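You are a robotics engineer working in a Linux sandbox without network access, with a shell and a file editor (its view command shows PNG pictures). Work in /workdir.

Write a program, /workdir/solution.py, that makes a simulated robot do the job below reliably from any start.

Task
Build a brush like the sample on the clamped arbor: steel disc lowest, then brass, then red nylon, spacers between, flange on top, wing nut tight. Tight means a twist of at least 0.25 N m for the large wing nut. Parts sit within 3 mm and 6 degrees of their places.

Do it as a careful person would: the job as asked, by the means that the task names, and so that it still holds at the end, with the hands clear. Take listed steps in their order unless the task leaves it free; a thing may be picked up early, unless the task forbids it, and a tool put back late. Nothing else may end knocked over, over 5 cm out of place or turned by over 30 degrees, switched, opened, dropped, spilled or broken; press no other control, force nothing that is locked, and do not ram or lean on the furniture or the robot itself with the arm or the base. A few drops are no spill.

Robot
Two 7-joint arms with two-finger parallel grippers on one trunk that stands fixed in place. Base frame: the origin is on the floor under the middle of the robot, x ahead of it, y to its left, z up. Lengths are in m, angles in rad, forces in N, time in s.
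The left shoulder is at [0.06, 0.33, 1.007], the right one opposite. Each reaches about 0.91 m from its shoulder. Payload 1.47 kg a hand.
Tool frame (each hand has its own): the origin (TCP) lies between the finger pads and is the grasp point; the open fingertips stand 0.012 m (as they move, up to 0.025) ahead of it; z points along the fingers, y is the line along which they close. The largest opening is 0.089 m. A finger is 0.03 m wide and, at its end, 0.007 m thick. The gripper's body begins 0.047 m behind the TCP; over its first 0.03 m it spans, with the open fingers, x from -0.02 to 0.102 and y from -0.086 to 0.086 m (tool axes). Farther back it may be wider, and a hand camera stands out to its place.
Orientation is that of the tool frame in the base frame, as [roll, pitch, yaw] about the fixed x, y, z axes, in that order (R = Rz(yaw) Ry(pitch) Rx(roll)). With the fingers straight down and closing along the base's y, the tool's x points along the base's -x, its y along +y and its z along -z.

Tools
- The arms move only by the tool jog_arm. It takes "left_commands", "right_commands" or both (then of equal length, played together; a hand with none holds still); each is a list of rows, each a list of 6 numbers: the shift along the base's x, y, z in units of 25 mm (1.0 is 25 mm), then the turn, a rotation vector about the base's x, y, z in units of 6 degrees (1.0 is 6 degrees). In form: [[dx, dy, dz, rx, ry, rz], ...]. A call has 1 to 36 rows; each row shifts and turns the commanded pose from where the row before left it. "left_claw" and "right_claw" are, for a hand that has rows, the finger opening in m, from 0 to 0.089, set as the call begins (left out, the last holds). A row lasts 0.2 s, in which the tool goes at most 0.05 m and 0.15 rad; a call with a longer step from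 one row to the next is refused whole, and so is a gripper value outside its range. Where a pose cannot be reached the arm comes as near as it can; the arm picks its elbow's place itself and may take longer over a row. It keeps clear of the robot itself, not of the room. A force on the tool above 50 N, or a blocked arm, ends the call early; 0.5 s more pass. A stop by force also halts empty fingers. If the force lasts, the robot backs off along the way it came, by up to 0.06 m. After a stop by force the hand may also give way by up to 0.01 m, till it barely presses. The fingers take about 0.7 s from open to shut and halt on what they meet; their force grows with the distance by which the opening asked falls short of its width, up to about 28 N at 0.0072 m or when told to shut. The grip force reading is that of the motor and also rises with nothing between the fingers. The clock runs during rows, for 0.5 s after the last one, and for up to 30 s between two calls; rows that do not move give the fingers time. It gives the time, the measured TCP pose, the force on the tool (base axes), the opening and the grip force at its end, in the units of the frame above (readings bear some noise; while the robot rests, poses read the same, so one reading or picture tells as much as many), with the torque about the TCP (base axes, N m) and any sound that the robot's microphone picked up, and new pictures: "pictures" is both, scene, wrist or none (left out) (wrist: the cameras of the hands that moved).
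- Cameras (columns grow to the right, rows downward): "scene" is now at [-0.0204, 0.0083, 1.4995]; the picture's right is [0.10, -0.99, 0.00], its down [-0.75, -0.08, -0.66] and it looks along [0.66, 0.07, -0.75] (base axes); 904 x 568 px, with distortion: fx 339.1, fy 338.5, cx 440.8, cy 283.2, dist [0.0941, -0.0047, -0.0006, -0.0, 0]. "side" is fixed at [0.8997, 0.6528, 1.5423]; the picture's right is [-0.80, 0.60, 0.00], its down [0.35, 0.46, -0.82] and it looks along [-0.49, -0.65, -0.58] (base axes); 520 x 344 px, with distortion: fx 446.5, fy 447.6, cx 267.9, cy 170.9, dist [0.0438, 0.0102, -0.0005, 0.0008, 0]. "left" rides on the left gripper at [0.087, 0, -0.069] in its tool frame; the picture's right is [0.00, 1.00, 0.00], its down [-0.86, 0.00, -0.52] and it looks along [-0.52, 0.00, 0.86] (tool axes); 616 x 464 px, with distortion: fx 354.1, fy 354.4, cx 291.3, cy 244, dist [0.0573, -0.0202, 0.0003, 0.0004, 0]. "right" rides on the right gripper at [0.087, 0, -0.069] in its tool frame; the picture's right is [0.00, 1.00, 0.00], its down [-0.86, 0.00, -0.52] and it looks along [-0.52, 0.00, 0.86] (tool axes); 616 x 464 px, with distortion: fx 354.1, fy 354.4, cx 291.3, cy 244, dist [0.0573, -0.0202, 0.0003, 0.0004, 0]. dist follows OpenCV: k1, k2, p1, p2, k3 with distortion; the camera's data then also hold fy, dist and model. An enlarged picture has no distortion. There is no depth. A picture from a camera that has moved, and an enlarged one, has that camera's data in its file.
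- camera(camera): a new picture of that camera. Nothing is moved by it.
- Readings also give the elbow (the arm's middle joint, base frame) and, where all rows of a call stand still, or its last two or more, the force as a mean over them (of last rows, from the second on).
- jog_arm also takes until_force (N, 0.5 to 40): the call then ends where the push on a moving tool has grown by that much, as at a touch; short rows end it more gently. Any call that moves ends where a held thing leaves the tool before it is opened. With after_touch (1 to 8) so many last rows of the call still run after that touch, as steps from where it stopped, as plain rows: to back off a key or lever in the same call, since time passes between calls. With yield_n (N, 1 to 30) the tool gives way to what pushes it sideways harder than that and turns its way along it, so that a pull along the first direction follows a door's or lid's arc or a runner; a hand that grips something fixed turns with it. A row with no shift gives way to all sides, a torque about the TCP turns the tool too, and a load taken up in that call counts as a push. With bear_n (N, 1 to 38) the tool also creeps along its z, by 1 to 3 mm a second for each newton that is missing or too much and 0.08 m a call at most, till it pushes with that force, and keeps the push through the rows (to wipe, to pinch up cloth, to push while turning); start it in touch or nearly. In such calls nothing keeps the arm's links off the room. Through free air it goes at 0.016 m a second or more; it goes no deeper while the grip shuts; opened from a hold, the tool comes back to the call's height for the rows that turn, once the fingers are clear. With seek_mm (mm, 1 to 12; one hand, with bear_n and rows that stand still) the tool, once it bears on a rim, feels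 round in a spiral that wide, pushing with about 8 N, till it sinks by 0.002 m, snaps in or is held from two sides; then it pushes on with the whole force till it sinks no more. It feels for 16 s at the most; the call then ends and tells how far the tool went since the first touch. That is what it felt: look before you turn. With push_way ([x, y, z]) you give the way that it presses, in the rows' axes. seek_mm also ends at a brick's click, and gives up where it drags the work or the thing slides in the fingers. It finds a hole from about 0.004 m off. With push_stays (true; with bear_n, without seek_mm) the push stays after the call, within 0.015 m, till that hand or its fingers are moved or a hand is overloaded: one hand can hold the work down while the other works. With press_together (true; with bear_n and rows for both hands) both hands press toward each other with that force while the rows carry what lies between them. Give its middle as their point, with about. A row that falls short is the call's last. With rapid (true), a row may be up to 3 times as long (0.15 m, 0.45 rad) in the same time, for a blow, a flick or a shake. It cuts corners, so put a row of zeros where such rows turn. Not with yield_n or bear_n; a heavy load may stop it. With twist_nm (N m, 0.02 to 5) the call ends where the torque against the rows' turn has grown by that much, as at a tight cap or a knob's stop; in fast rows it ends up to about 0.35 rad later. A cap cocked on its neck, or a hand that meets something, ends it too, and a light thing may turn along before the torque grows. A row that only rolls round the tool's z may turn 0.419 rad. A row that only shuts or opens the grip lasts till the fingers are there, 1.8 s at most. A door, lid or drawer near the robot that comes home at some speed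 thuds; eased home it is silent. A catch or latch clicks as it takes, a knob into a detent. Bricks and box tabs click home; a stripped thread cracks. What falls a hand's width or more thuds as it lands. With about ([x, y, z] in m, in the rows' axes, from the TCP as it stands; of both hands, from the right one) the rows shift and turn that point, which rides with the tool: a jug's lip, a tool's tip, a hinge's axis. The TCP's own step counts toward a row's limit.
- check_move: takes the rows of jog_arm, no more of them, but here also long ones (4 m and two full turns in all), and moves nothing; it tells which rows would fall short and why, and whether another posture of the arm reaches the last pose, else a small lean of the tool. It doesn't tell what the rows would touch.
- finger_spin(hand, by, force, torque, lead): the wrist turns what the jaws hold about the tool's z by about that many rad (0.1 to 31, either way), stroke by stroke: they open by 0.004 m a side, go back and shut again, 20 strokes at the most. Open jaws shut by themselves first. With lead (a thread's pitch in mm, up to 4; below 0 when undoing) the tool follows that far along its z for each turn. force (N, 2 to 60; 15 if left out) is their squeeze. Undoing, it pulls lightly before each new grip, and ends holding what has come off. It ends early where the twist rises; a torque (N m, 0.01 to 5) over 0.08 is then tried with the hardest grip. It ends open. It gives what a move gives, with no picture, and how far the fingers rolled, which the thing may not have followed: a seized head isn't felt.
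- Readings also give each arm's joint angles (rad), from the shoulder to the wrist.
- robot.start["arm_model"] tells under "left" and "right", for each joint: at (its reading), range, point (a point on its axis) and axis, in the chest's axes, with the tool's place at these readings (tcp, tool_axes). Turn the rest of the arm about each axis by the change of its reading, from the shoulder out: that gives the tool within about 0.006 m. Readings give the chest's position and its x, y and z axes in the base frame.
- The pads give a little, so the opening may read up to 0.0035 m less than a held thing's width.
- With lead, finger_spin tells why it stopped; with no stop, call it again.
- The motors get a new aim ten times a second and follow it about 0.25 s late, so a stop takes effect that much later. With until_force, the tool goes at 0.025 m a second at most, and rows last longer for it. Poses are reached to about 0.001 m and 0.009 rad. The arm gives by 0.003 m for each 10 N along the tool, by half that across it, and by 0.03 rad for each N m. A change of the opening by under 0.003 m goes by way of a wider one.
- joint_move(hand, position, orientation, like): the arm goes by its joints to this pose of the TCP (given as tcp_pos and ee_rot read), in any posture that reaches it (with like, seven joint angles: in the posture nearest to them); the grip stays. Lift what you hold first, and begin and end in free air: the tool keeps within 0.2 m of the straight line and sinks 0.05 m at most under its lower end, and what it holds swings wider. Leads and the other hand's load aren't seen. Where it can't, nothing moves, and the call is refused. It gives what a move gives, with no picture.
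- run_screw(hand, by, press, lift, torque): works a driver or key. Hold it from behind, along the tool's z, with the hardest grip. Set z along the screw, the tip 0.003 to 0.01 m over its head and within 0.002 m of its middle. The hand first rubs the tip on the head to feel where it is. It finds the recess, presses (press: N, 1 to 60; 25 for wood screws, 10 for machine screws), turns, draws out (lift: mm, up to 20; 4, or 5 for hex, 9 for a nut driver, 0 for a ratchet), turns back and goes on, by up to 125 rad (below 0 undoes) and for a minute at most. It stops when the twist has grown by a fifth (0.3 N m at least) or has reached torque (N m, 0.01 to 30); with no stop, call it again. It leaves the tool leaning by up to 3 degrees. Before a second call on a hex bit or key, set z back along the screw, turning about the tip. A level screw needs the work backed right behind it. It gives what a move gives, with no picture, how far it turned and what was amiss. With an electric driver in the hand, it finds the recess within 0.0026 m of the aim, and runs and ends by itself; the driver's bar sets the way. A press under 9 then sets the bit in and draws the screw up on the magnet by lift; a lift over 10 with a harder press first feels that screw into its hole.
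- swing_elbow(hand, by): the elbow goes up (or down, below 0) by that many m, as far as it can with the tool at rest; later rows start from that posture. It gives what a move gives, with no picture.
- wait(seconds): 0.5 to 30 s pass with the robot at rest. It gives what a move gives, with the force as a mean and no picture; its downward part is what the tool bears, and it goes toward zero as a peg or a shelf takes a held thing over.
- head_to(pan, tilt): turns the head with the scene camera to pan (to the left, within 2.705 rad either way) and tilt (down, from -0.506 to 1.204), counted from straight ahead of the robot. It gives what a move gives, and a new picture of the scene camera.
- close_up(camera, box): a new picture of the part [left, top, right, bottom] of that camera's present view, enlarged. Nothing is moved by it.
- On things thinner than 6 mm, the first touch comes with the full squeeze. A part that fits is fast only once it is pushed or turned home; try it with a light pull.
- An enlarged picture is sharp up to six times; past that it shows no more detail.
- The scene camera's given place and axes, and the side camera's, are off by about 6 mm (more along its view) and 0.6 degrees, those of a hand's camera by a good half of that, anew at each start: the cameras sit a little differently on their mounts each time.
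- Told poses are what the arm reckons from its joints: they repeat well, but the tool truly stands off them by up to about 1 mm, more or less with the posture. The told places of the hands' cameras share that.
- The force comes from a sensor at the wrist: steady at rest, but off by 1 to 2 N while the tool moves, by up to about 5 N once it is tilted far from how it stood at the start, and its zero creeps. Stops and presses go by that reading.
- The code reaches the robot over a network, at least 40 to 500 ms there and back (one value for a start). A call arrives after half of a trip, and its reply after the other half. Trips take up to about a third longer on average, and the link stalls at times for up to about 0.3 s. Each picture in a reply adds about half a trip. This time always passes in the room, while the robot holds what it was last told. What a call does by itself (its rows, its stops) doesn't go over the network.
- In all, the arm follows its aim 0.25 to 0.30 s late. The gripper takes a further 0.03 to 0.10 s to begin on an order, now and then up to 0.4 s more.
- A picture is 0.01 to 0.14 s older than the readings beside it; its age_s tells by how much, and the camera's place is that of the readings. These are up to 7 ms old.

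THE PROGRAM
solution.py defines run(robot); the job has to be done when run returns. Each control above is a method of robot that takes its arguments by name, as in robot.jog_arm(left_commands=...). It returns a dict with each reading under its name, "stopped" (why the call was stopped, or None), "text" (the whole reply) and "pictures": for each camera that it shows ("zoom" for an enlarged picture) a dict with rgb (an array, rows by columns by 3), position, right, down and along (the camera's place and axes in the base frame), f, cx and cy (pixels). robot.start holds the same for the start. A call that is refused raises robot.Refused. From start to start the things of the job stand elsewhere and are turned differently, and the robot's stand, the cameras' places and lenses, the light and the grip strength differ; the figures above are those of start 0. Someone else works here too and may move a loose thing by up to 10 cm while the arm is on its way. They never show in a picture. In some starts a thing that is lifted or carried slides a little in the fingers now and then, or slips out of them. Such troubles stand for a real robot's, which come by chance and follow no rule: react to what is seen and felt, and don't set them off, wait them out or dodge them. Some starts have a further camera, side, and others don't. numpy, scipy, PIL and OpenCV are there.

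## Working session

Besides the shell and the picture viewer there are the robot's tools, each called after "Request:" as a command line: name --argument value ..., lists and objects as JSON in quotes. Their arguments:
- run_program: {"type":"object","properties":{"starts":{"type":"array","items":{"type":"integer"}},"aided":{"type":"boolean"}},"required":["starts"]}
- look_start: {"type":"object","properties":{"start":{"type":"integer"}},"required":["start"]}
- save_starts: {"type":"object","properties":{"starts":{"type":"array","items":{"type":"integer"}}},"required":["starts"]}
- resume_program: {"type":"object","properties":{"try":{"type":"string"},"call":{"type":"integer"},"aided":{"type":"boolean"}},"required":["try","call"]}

Start 0 reads:
time: 0.0
left_tcp_pos: [0.3512, 0.1734, 1.2422]
left_ee_rot: [3.14, 0.0, 3.141]
left_force: [0.0, 0.0, 0.0]
left_ft_torque: [0.0, 0.0, 0.0]
left_grip_width: 0.0888
left_gripper_force: 0.1
left_joint angles: [0.822, -0.33, -0.227, 1.548, -0.079, 1.916, -2.56]
left_elbow: [0.037, 0.372, 1.301]
right_tcp_pos: [0.3544, -0.1665, 1.2165]
right_ee_rot: [-3.141, 0.0, 3.142]
right_force: [0.0, 0.0, 0.0]
right_ft_torque: [0.0, 0.0, 0.0]
right_grip_width: 0.0888
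right_gripper_force: 0.1
right_joint angles: [1.147, -0.4, -0.433, 1.653, -0.171, 1.85, -2.445]
right_elbow: [0.0511, -0.403, 1.2949]
chest position: [0.0, 0.0002, 1.0069]
chest axes: [[1.0, -0.0002, 0.0], [0.0002, 1.0, 0.0], [0.0, 0.0, 1.0]]
head pan, tilt: [0.101, 0.85]
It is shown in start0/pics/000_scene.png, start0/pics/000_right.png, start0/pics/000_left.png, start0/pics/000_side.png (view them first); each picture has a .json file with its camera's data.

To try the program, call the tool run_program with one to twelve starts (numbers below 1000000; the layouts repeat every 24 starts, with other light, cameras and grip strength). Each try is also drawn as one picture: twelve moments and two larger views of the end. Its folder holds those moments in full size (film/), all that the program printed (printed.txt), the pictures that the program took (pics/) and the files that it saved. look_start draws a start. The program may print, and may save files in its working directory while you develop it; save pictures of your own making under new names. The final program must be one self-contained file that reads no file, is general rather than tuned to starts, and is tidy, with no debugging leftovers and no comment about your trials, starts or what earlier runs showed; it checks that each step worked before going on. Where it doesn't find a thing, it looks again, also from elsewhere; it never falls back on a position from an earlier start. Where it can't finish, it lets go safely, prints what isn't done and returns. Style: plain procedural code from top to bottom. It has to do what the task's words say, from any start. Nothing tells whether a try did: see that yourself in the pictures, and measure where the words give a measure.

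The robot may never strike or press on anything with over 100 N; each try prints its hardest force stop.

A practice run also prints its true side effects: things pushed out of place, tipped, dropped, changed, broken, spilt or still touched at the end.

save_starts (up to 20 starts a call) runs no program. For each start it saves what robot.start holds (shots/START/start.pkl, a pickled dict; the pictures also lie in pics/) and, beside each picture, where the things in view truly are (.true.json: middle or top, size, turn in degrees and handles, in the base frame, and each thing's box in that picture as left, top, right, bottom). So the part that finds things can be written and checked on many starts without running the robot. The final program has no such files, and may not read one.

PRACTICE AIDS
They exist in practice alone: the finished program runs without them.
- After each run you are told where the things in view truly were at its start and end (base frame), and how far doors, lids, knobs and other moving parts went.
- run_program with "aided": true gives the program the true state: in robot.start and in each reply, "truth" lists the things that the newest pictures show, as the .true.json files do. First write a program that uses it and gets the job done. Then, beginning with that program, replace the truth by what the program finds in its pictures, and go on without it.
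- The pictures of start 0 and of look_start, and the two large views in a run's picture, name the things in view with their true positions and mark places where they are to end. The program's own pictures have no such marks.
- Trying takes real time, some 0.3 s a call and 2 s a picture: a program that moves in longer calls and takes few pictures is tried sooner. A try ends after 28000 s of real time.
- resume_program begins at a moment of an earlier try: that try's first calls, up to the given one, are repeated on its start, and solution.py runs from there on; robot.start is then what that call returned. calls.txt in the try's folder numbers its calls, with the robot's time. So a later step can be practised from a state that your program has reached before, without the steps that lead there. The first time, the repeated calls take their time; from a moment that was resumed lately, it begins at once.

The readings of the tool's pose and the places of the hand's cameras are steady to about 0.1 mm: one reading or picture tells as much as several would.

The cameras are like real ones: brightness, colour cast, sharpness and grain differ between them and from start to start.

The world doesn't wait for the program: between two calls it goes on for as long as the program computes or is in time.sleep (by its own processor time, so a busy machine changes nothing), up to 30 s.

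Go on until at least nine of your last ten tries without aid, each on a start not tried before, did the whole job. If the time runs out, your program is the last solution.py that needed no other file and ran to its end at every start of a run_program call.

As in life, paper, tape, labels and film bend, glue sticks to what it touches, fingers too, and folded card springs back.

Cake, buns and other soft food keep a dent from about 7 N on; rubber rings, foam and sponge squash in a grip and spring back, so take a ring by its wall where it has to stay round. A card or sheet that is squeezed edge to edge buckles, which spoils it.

```bash
cd /workdir; ls -laR . | head -60; nproc; free -g; python3 -V; cat start0/pics/000_scene.json; echo; cat start0/pics/000_left.json
```

```text
.:
total 16
drwxr-xr-x  4 agent agent 4096 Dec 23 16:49 .
drwxr-xr-x 22 root  root  4096 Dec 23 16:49 ..
drwxr-xr-x  2 agent agent 4096 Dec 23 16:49 pics
drwxr-xr-x  3 agent agent 4096 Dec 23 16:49 start0

./pics:
total 8
drwxr-xr-x 2 agent agent 4096 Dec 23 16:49 .
drwxr-xr-x 4 agent agent 4096 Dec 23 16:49 ..

./start0:
total 12
drwxr-xr-x 3 agent agent 4096 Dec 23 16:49 .
drwxr-xr-x 4 agent agent 4096 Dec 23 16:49 ..
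drwxr-xr-x 2 agent agent 4096 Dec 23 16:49 pics

./start0/pics:
total 1740
drwxr-xr-x 2 agent agent   4096 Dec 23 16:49 .
drwxr-xr-x 3 agent agent   4096 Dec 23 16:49 ..
-rw-r--r-- 1 agent agent    271 Jan  1  1970 000_left.json
-rw-r--r-- 1 agent agent 358113 Jan  1  1970 000_left.png
-rw-r--r-- 1 agent agent    272 Jan  1  1970 000_right.json
-rw-r--r-- 1 agent agent 346240 Jan  1  1970 000_right.png
-rw-r--r-- 1 agent agent    276 Jan  1  1970 000_scene.json
-rw-r--r-- 1 agent agent 768249 Jan  1  1970 000_scene.png
-rw-r--r-- 1 agent agent    275 Jan  1  1970 000_side.json
-rw-r--r-- 1 agent agent 276251 Jan  1  1970 000_side.png
2
               total        used        free      shared  buff/cache   available
Mem:               3           0           3           0           0           3
Swap:              0           0           0
Python 3.13.15
{"position": [-0.0204, 0.0083, 1.4995], "right": [0.1009, -0.9949, 0.0], "down": [-0.7473, -0.0758, -0.6601], "along": [0.6568, 0.0666, -0.7512], "f": 339.1, "cx": 440.8, "cy": 283.2, "fy": 338.5, "dist": [0.0941, -0.0047, -0.0006, -0.0, 0], "model": "radial", "age_s": 0.051}
{"position": [0.2644, 0.1741, 1.3116], "right": [0.0014, 1.0, 0.0017], "down": [0.857, -0.0021, 0.5154], "along": [0.5154, 0.0007, -0.857], "f": 354.1, "cx": 291.3, "cy": 244.0, "fy": 354.4, "dist": [0.0573, -0.0202, 0.0003, 0.0004, 0], "model": "radial", "age_s": 0.028}
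```

View /workdir/start0/pics/000_scene.png

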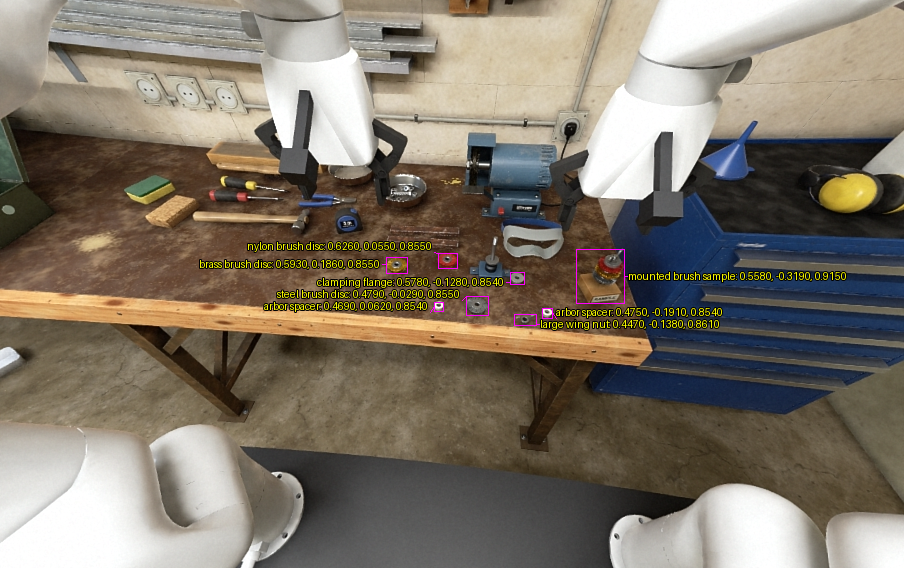

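View /workdir/start0/pics/000_right.png

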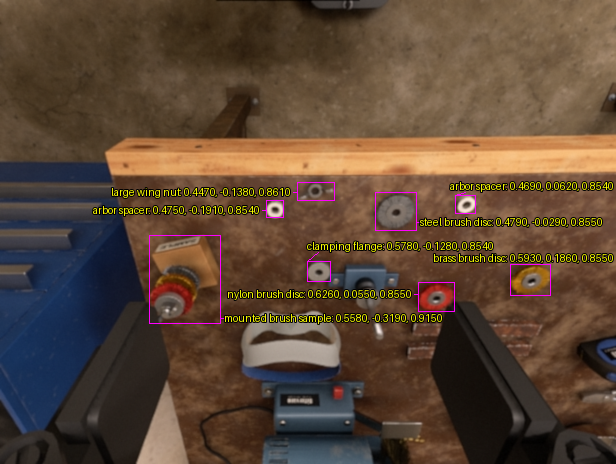

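View /workdir/start0/pics/000_left.png

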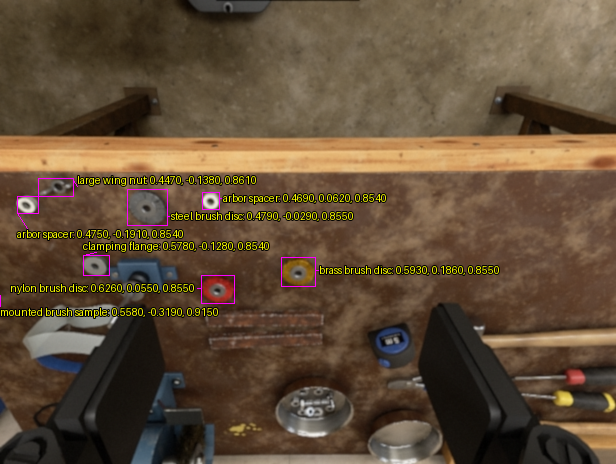

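View /workdir/start0/pics/000_side.png

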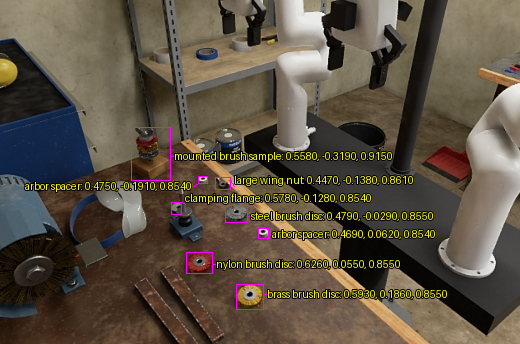

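Request:
save_starts --starts '[0,1,2,3,4,5,6,7,8,9,10,11,12,13,14,15,16,17,18,19]'

```text
shots/0: start.pkl, pics/000_scene.true.json, pics/000_right.true.json, pics/000_left.true.json, pics/000_side.true.json
shots/1: start.pkl, pics/000_scene.true.json, pics/000_right.true.json, pics/000_left.true.json, pics/000_side.true.json
shots/2: start.pkl, pics/000_scene.true.json, pics/000_right.true.json, pics/000_left.true.json, pics/000_side.true.json
shots/3: start.pkl, pics/000_scene.true.json, pics/000_right.true.json, pics/000_left.true.json, pics/000_side.true.json
shots/4: start.pkl, pics/000_scene.true.json, pics/000_right.true.json, pics/000_left.true.json, pics/000_side.true.json
shots/5: start.pkl, pics/000_scene.true.json, pics/000_right.true.json, pics/000_left.true.json, pics/000_side.true.json
shots/6: start.pkl, pics/000_scene.true.json, pics/000_right.true.json, pics/000_left.true.json, pics/000_side.true.json
shots/7: start.pkl, pics/000_scene.true.json, pics/000_right.true.json, pics/000_left.true.json, pics/000_side.true.json
shots/8: start.pkl, pics/000_scene.true.json, pics/000_right.true.json, pics/000_left.true.json, pics/000_side.true.json
shots/9: start.pkl, pics/000_scene.true.json, pics/000_right.true.json, pics/000_left.true.json, pics/000_side.true.json
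shots/10: start.pkl, pics/000_scene.true.json, pics/000_right.true.json, pics/000_left.true.json, pics/000_side.true.json
shots/11: start.pkl, pics/000_scene.true.json, pics/000_right.true.json, pics/000_left.true.json, pics/000_side.true.json
shots/12: start.pkl, pics/000_scene.true.json, pics/000_right.true.json, pics/000_left.true.json, pics/000_side.true.json
shots/13: start.pkl, pics/000_scene.true.json, pics/000_right.true.json, pics/000_left.true.json, pics/000_side.true.json
shots/14: start.pkl, pics/000_scene.true.json, pics/000_right.true.json, pics/000_left.true.json, pics/000_side.true.json
shots/15: start.pkl, pics/000_scene.true.json, pics/000_right.true.json, pics/000_left.true.json, pics/000_side.true.json
shots/16: start.pkl, pics/000_scene.true.json, pics/000_right.true.json, pics/000_left.true.json, pics/000_side.true.json
shots/17: start.pkl, pics/000_scene.true.json, pics/000_right.true.json, pics/000_left.true.json, pics/000_side.true.json
shots/18: start.pkl, pics/000_scene.true.json, pics/000_right.true.json, pics/000_left.true.json, pics/000_side.true.json
shots/19: start.pkl, pics/000_scene.true.json, pics/000_right.true.json, pics/000_left.true.json, pics/000_side.true.json
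```

```bash
cd /workdir; ls shots/0 shots/0/pics; cat shots/0/pics/000_scene.true.json; echo; python3 -c "
import pickle,pprint
d=pickle.load(open('shots/0/start.pkl','rb'))
for k,v in d.items():
    if k=='pictures':
        for c,p in v.items(): print(c,{a:(b.shape if hasattr(b,'shape') else b) for a,b in p.items()})
    else: print(k, pprint.pformat(v,width=200))
"
```

```text
shots/0:
pics
start.pkl

shots/0/pics:
000_left.json
000_left.png
000_left.true.json
000_right.json
000_right.png
000_right.true.json
000_scene.json
000_scene.png
000_scene.true.json
000_side.json
000_side.png
000_side.true.json
{"time_s": 0.0, "things": [{"name": "steel brush disc", "centre": [0.479, -0.029, 0.855], "size": [0.052, 0.052, 0.01], "yaw": -123.0, "tilt": 0, "foot_top_z": [0.85, 0.86], "box": [466, 296, 488, 315]}, {"name": "arbor spacer", "centre": [0.475, -0.191, 0.854], "size": [0.022, 0.022, 0.009], "yaw": -98.0, "tilt": 0, "foot_top_z": [0.85, 0.859], "box": [542, 308, 552, 318]}, {"name": "brass brush disc", "centre": [0.593, 0.186, 0.855], "size": [0.052, 0.052, 0.01], "yaw": -115.0, "tilt": 0, "foot_top_z": [0.85, 0.86], "box": [386, 257, 407, 273]}, {"name": "arbor spacer", "centre": [0.469, 0.062, 0.854], "size": [0.022, 0.022, 0.009], "yaw": -167.0, "tilt": 0, "foot_top_z": [0.85, 0.859], "box": [434, 302, 443, 311]}, {"name": "nylon brush disc", "centre": [0.626, 0.055, 0.855], "size": [0.052, 0.052, 0.01], "yaw": -12.0, "tilt": 0, "foot_top_z": [0.85, 0.86], "box": [438, 253, 457, 268]}, {"name": "clamping flange", "centre": [0.578, -0.128, 0.854], "size": [0.034, 0.034, 0.008], "yaw": -118.0, "tilt": 0, "foot_top_z": [0.85, 0.858], "box": [510, 272, 524, 284]}, {"name": "large wing nut", "centre": [0.447, -0.138, 0.861], "size": [0.047, 0.019, 0.022], "yaw": -74.0,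 "tilt": 0, "foot_top_z": [0.85, 0.872], "box": [514, 314, 536, 325]}, {"name": "mounted brush sample", "centre": [0.558, -0.319, 0.915], "size": [0.07, 0.07, 0.13], "yaw": -76.0, "tilt": 0, "foot_top_z": [0.85, 0.98], "box": [576, 249, 624, 303]}]}
stopped None
text ('time: 0.0\n'
 'left_tcp_pos: [0.3512, 0.1734, 1.2422]\n'
 'left_ee_rot: [3.14, 0.0, 3.141]\n'
 'left_force: [0.0, 0.0, 0.0]\n'
 'left_ft_torque: [0.0, 0.0, 0.0]\n'
 'left_grip_width: 0.0888\n'
 'left_gripper_force: 0.1\n'
 'left_joint angles: [0.822, -0.33, -0.227, 1.548, -0.079, 1.916, -2.56]\n'
 'left_elbow: [0.037, 0.372, 1.301]\n'
 'right_tcp_pos: [0.3544, -0.1665, 1.2165]\n'
 'right_ee_rot: [-3.141, 0.0, 3.142]\n'
 'right_force: [0.0, 0.0, 0.0]\n'
 'right_ft_torque: [0.0, 0.0, 0.0]\n'
 'right_grip_width: 0.0888\n'
 'right_gripper_force: 0.1\n'
 'right_joint angles: [1.147, -0.4, -0.433, 1.653, -0.171, 1.85, -2.445]\n'
 'right_elbow: [0.0511, -0.403, 1.2949]\n'
 'chest position: [0.0, 0.0002, 1.0069]\n'
 'chest axes: [[1.0, -0.0002, 0.0], [0.0002, 1.0, 0.0], [0.0, 0.0, 1.0]]\n'
 'head pan, tilt: [0.101, 0.85]')
time 0.0
left_tcp_pos [0.3512, 0.1734, 1.2422]
left_ee_rot [3.14, 0.0, 3.141]
left_force [0.0, 0.0, 0.0]
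left_ft_torque [0.0, 0.0, 0.0]
left_grip_width 0.0888
left_gripper_force 0.1
left_joint angles [0.822, -0.33, -0.227, 1.548, -0.079, 1.916, -2.56]
left_elbow [0.037, 0.372, 1.301]
right_tcp_pos [0.3544, -0.1665, 1.2165]
right_ee_rot [-3.141, 0.0, 3.142]
right_force [0.0, 0.0, 0.0]
right_ft_torque [0.0, 0.0, 0.0]
right_grip_width 0.0888
right_gripper_force 0.1
right_joint angles [1.147, -0.4, -0.433, 1.653, -0.171, 1.85, -2.445]
right_elbow [0.0511, -0.403, 1.2949]
chest position [0.0, 0.0002, 1.0069]
chest axes [[1.0, -0.0002, 0.0], [0.0002, 1.0, 0.0], [0.0, 0.0, 1.0]]
head pan, tilt [0.101, 0.85]
scene {'position': (3,), 'right': (3,), 'down': (3,), 'along': (3,), 'f': 339.1, 'cx': 440.8, 'cy': 283.2, 'fy': 338.5, 'dist': (5,), 'model': 'radial', 'age_s': 0.051, 'rgb': (568, 904, 3)}
right {'position': (3,), 'right': (3,), 'down': (3,), 'along': (3,), 'f': 354.1, 'cx': 291.3, 'cy': 244.0, 'fy': 354.4, 'dist': (5,), 'model': 'radial', 'age_s': 0.047, 'rgb': (464, 616, 3)}
left {'position': (3,), 'right': (3,), 'down': (3,), 'along': (3,), 'f': 354.1, 'cx': 291.3, 'cy': 244.0, 'fy': 354.4, 'dist': (5,), 'model': 'radial', 'age_s': 0.028, 'rgb': (464, 616, 3)}
side {'position': (3,), 'right': (3,), 'down': (3,), 'along': (3,), 'f': 446.5, 'cx': 267.9, 'cy': 170.9, 'fy': 447.6, 'dist': (5,), 'model': 'radial', 'age_s': 0.048, 'rgb': (344, 520, 3)}
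arm_model {'left': {'at': [0.8224, -0.33057, -0.22724, 1.54793, -0.07819, 1.91655, -2.56127],
          'axis': [[0.0, 0.0, -1.0], [0.7328, 0.6805, 0.0], [0.2209, -0.2379, -0.9458], [0.569, 0.8191, -0.0731], [-0.7869, 0.5164, -0.3379], [0.5486, 0.8361, 0.0004], [0.0007, -0.001, 1.0]],
          'point': [[0.06, 0.33, 0.0], [0.06, 0.33, 0.0], [-0.0047, 0.3997, 0.2771], [0.0369, 0.3723, 0.2937], [0.2878, 0.2148, 0.4822], [0.2878, 0.2148, 0.4822], [0.3513, 0.1732, 0.3851]],
          'range': [[-3.05433, 3.05433], [-2.02458, 2.05949], [-3.05433, 3.05433], [-0.05236, 3.15905], [-3.05433, 3.05433], [-1.65806, 3.10669], [-3.05433, 3.05433]],
          'slides': [False, False, False, False, False, False, False],
          'tcp': [0.3512, 0.1733, 0.2353],
          'tool_axes': [[-1.0, 0.0003, 0.0007], [0.0003, 1.0, 0.001], [-0.0007, 0.001, -1.0]]},
 'right': {'at': [1.14598, -0.39968, -0.43267, 1.65335, -0.17034, 1.85005, -2.44521],
           'axis': [[0.0, 0.0, 1.0], [-0.9111, 0.4121, 0.0], [-0.1603, -0.3545, 0.9212], [-0.6681, 0.726, 0.1631], [0.7374, 0.6165, 0.276], [-0.6415, 0.7672, 0.0002], [0.0001, 0.0004, -1.0]],
           'point': [[0.06, -0.33, 0.0], [0.06, -0.33, 0.0], [0.013, -0.4339, 0.2699], [0.0512, -0.4029, 0.2885], [0.296, -0.2154, 0.4564], [0.296, -0.2154, 0.4564], [0.3543, -0.1666, 0.3594]],
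           'range': [[-3.05433, 3.05433], [-2.02458, 2.05949], [-3.05433, 3.05433], [-0.05236, 3.15905], [-3.05433, 3.05433], [-1.65806, 3.10669], [-3.05433, 3.05433]],
           'slides': [False, False, False, False, False, False, False],
           'tcp': [0.3543, -0.1666, 0.2096],
           'tool_axes': [[-1.0, 0.0, -0.0001], [0.0, 1.0, 0.0004], [0.0001, 0.0004, -1.0]]}}
```

Request:
save_starts --starts '[20,21,22,23]'

```text
shots/20: start.pkl, pics/000_scene.true.json, pics/000_right.true.json, pics/000_left.true.json, pics/000_side.true.json
shots/21: start.pkl, pics/000_scene.true.json, pics/000_right.true.json, pics/000_left.true.json, pics/000_side.true.json
shots/22: start.pkl, pics/000_scene.true.json, pics/000_right.true.json, pics/000_left.true.json, pics/000_side.true.json
shots/23: start.pkl, pics/000_scene.true.json, pics/000_right.true.json, pics/000_left.true.json, pics/000_side.true.json
```

```bash
cd /workdir; cat > summ.py <<'E'
import json,pickle,glob
for s in range(24):
    d=pickle.load(open(f'shots/{s}/start.pkl','rb'))
    th={}
    for f in glob.glob(f'shots/{s}/pics/*.true.json'):
        for t in json.load(open(f))['things']:
            th[(t['name'],tuple(t['centre']))]=t
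    print(s,d['left_tcp_pos'],d['right_tcp_pos'],d['head pan, tilt'],d['chest position'],list(d['pictures']))
    print('    ','; '.join(f"{k[0].split()[0] if 'spacer' not in k[0] else 'sp'} {k[1][0]:.2f},{k[1][1]:.2f},{t['foot_top_z'][0]:.3f} {int(t['size'][0]*1000)}x{int(t['size'][2]*1000)}" for k,t in sorted(th.items())))
E
python3 summ.py
python3 -c "
from PIL import Image
for k in range(2):
    W=Image.new('RGB',(600*3,330*4))
    for i in range(12):
        s=k*12+i
        im=Image.open(f'shots/{s}/pics/000_scene.png').crop((152,100,752,430))
        W.paste(im,(600*(i%3),330*(i//3)))
    W.save(f'pics/m{k}.png')
"
```

```text
0 [0.3512, 0.1734, 1.2422] [0.3544, -0.1665, 1.2165] [0.101, 0.85] [0.0, 0.0002, 1.0069] ['scene', 'right', 'left', 'side']
     sp 0.47,0.06,0.850 22x9; sp 0.47,-0.19,0.850 22x9; brass 0.59,0.19,0.850 52x10; clamping 0.58,-0.13,0.850 34x8; large 0.45,-0.14,0.850 47x22; mounted 0.56,-0.32,0.850 70x130; nylon 0.63,0.06,0.850 52x10; steel 0.48,-0.03,0.850 52x10
1 [0.3777, 0.2669, 1.19] [0.3036, -0.1015, 1.2569] [0.023, 0.75] [-0.0001, -0.0001, 1.0069] ['scene', 'right', 'left', 'side']
     sp 0.64,-0.17,0.850 22x9; sp 0.67,0.06,0.850 22x9; brass 0.61,0.23,0.850 52x10; clamping 0.65,-0.12,0.850 34x8; large 0.57,-0.06,0.850 47x22; nylon 0.67,0.14,0.850 52x10; steel 0.57,0.12,0.850 52x10
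2 [0.3658, 0.1399, 1.2067] [0.3727, -0.1189, 1.2094] [-0.094, 0.915] [0.0001, -0.0, 1.0069] ['scene', 'right', 'left', 'side']
     sp 0.37,0.13,0.850 22x9; sp 0.49,-0.11,0.850 22x9; brass 0.48,0.19,0.850 52x10; clamping 0.46,-0.17,0.850 34x8; large 0.38,-0.19,0.850 47x22; mounted 0.53,-0.26,0.850 70x130; nylon 0.63,0.01,0.850 52x10; safety 0.63,-0.12,0.849 164x76; steel 0.59,0.18,0.850 200x12; steel 0.64,0.18,0.850 200x12; steel 0.42,0.05,0.850 52x10
3 [0.3742, 0.1149, 1.2227] [0.3528, -0.1706, 1.1872] [-0.061, 0.78] [-0.0001, -0.0001, 1.0072] ['scene', 'right', 'left', 'side']
     sp 0.52,-0.11,0.850 22x9; sp 0.57,0.06,0.850 22x9; brass 0.68,0.10,0.850 52x10; clamping 0.64,-0.23,0.850 34x8; large 0.56,-0.26,0.850 47x22; nylon 0.63,-0.03,0.850 52x10; steel 0.53,-0.05,0.850 52x10
4 [0.3826, 0.0832, 1.2028] [0.3306, -0.2109, 1.1543] [-0.162, 0.813] [0.0002, 0.0003, 1.007] ['scene', 'right', 'left', 'side']
     sp 0.50,-0.25,0.850 22x9; sp 0.54,0.15,0.850 22x9; brass 0.60,0.12,0.850 52x10; clamping 0.58,-0.21,0.850 34x8; large 0.48,-0.32,0.850 47x22; mounted 0.59,-0.38,0.850 70x130; nylon 0.63,-0.01,0.850 52x10; steel 0.47,-0.05,0.850 52x10
5 [0.3144, 0.0613, 1.2604] [0.3452, -0.1847, 1.2558] [-0.134, 0.846] [0.0, -0.0001, 1.0069] ['scene', 'right', 'left', 'side']
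     sp 0.40,-0.20,0.850 22x9; sp 0.54,0.03,0.850 22x9; brass 0.57,0.12,0.850 52x10; clamping 0.46,-0.12,0.850 34x8; large 0.43,-0.31,0.850 47x22; nylon 0.63,-0.08,0.850 52x10; steel 0.42,-0.03,0.850 52x10
6 [0.3209, 0.2247, 1.1887] [0.3185, -0.0331, 1.2487] [0.082, 0.855] [-0.0, -0.0, 1.0069] ['scene', 'right', 'left', 'side']
     sp 0.43,0.24,0.850 22x9; sp 0.49,-0.07,0.850 22x9; brass 0.56,0.30,0.850 52x10; clamping 0.55,0.00,0.850 34x8; large 0.42,-0.05,0.850 47x22; mounted 0.44,-0.17,0.850 70x130; nylon 0.52,0.20,0.850 52x10; steel 0.44,0.05,0.850 52x10
7 [0.3414, 0.1908, 1.1753] [0.3641, -0.1446, 1.1885] [0.012, 0.679] [0.0, 0.0001, 1.007] ['scene', 'right', 'left', 'side']
     sp 0.57,0.12,0.850 22x9; sp 0.57,-0.18,0.850 22x9; brass 0.61,0.21,0.850 52x10; clamping 0.59,-0.12,0.850 34x8; large 0.46,-0.06,0.850 47x22; mounted 0.65,-0.26,0.850 70x130; nylon 0.50,0.10,0.850 52x10; steel 0.54,0.01,0.850 52x10
8 [0.3732, 0.1183, 1.2281] [0.3563, -0.1628, 1.2171] [-0.021, 0.853] [-0.0001, 0.0, 1.007] ['scene', 'right', 'left', 'side']
     sp 0.41,-0.12,0.850 22x9; sp 0.46,0.04,0.850 22x9; brass 0.56,0.18,0.850 52x10; clamping 0.56,-0.20,0.850 34x8; large 0.48,-0.27,0.850 47x22; mounted 0.59,-0.31,0.850 70x130; nylon 0.58,0.03,0.850 52x10; safety 0.68,-0.17,0.849 164x76; steel 0.43,-0.06,0.850 52x10
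9 [0.3561, 0.1614, 1.1965] [0.3578, -0.1582, 1.1605] [-0.045, 0.787] [0.0001, 0.0001, 1.007] ['scene', 'right', 'left', 'side']
     sp 0.49,0.13,0.850 22x9; sp 0.49,-0.06,0.850 22x9; brass 0.68,0.19,0.850 52x10; clamping 0.61,-0.10,0.850 34x8; large 0.54,-0.23,0.850 47x22; nylon 0.68,0.07,0.850 52x10; steel 0.55,0.01,0.850 52x10
10 [0.361, 0.494, 1.2137] [0.3887, 0.0504, 1.1308] [0.771, 0.805] [-0.0, 0.0, 1.0071] ['scene', 'right', 'left', 'side']Traceback (most recent call last):
  File "/workdir/summ.py", line 9, in <module>
    print('    ','; '.join(f"{k[0].split()[0] if 'spacer' not in k[0] else 'sp'} {k[1][0]:.2f},{k[1][1]:.2f},{t['foot_top_z'][0]:.3f} {int(t['size'][0]*1000)}x{int(t['size'][2]*1000)}" for k,t in sorted(th.items())))
                 ~~~~~~~~~^^^^^^^^^^^^^^^^^^^^^^^^^^^^^^^^^^^^^^^^^^^^^^^^^^^^^^^^^^^^^^^^^^^^^^^^^^^^^^^^^^^^^^^^^^^^^^^^^^^^^^^^^^^^^^^^^^^^^^^^^^^^^^^^^^^^^^^^^^^^^^^^^^^^^^^^^^^^^^^^^^^^^^^^^^^^^^^^^^^^^^^^^^^^^
  File "/workdir/summ.py", line 9, in <genexpr>
    print('    ','; '.join(f"{k[0].split()[0] if 'spacer' not in k[0] else 'sp'} {k[1][0]:.2f},{k[1][1]:.2f},{t['foot_top_z'][0]:.3f} {int(t['size'][0]*1000)}x{int(t['size'][2]*1000)}" for k,t in sorted(th.items())))
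                                                                                                              ~^^^^^^^^^^^^^^
KeyError: 'foot_top_z'
```

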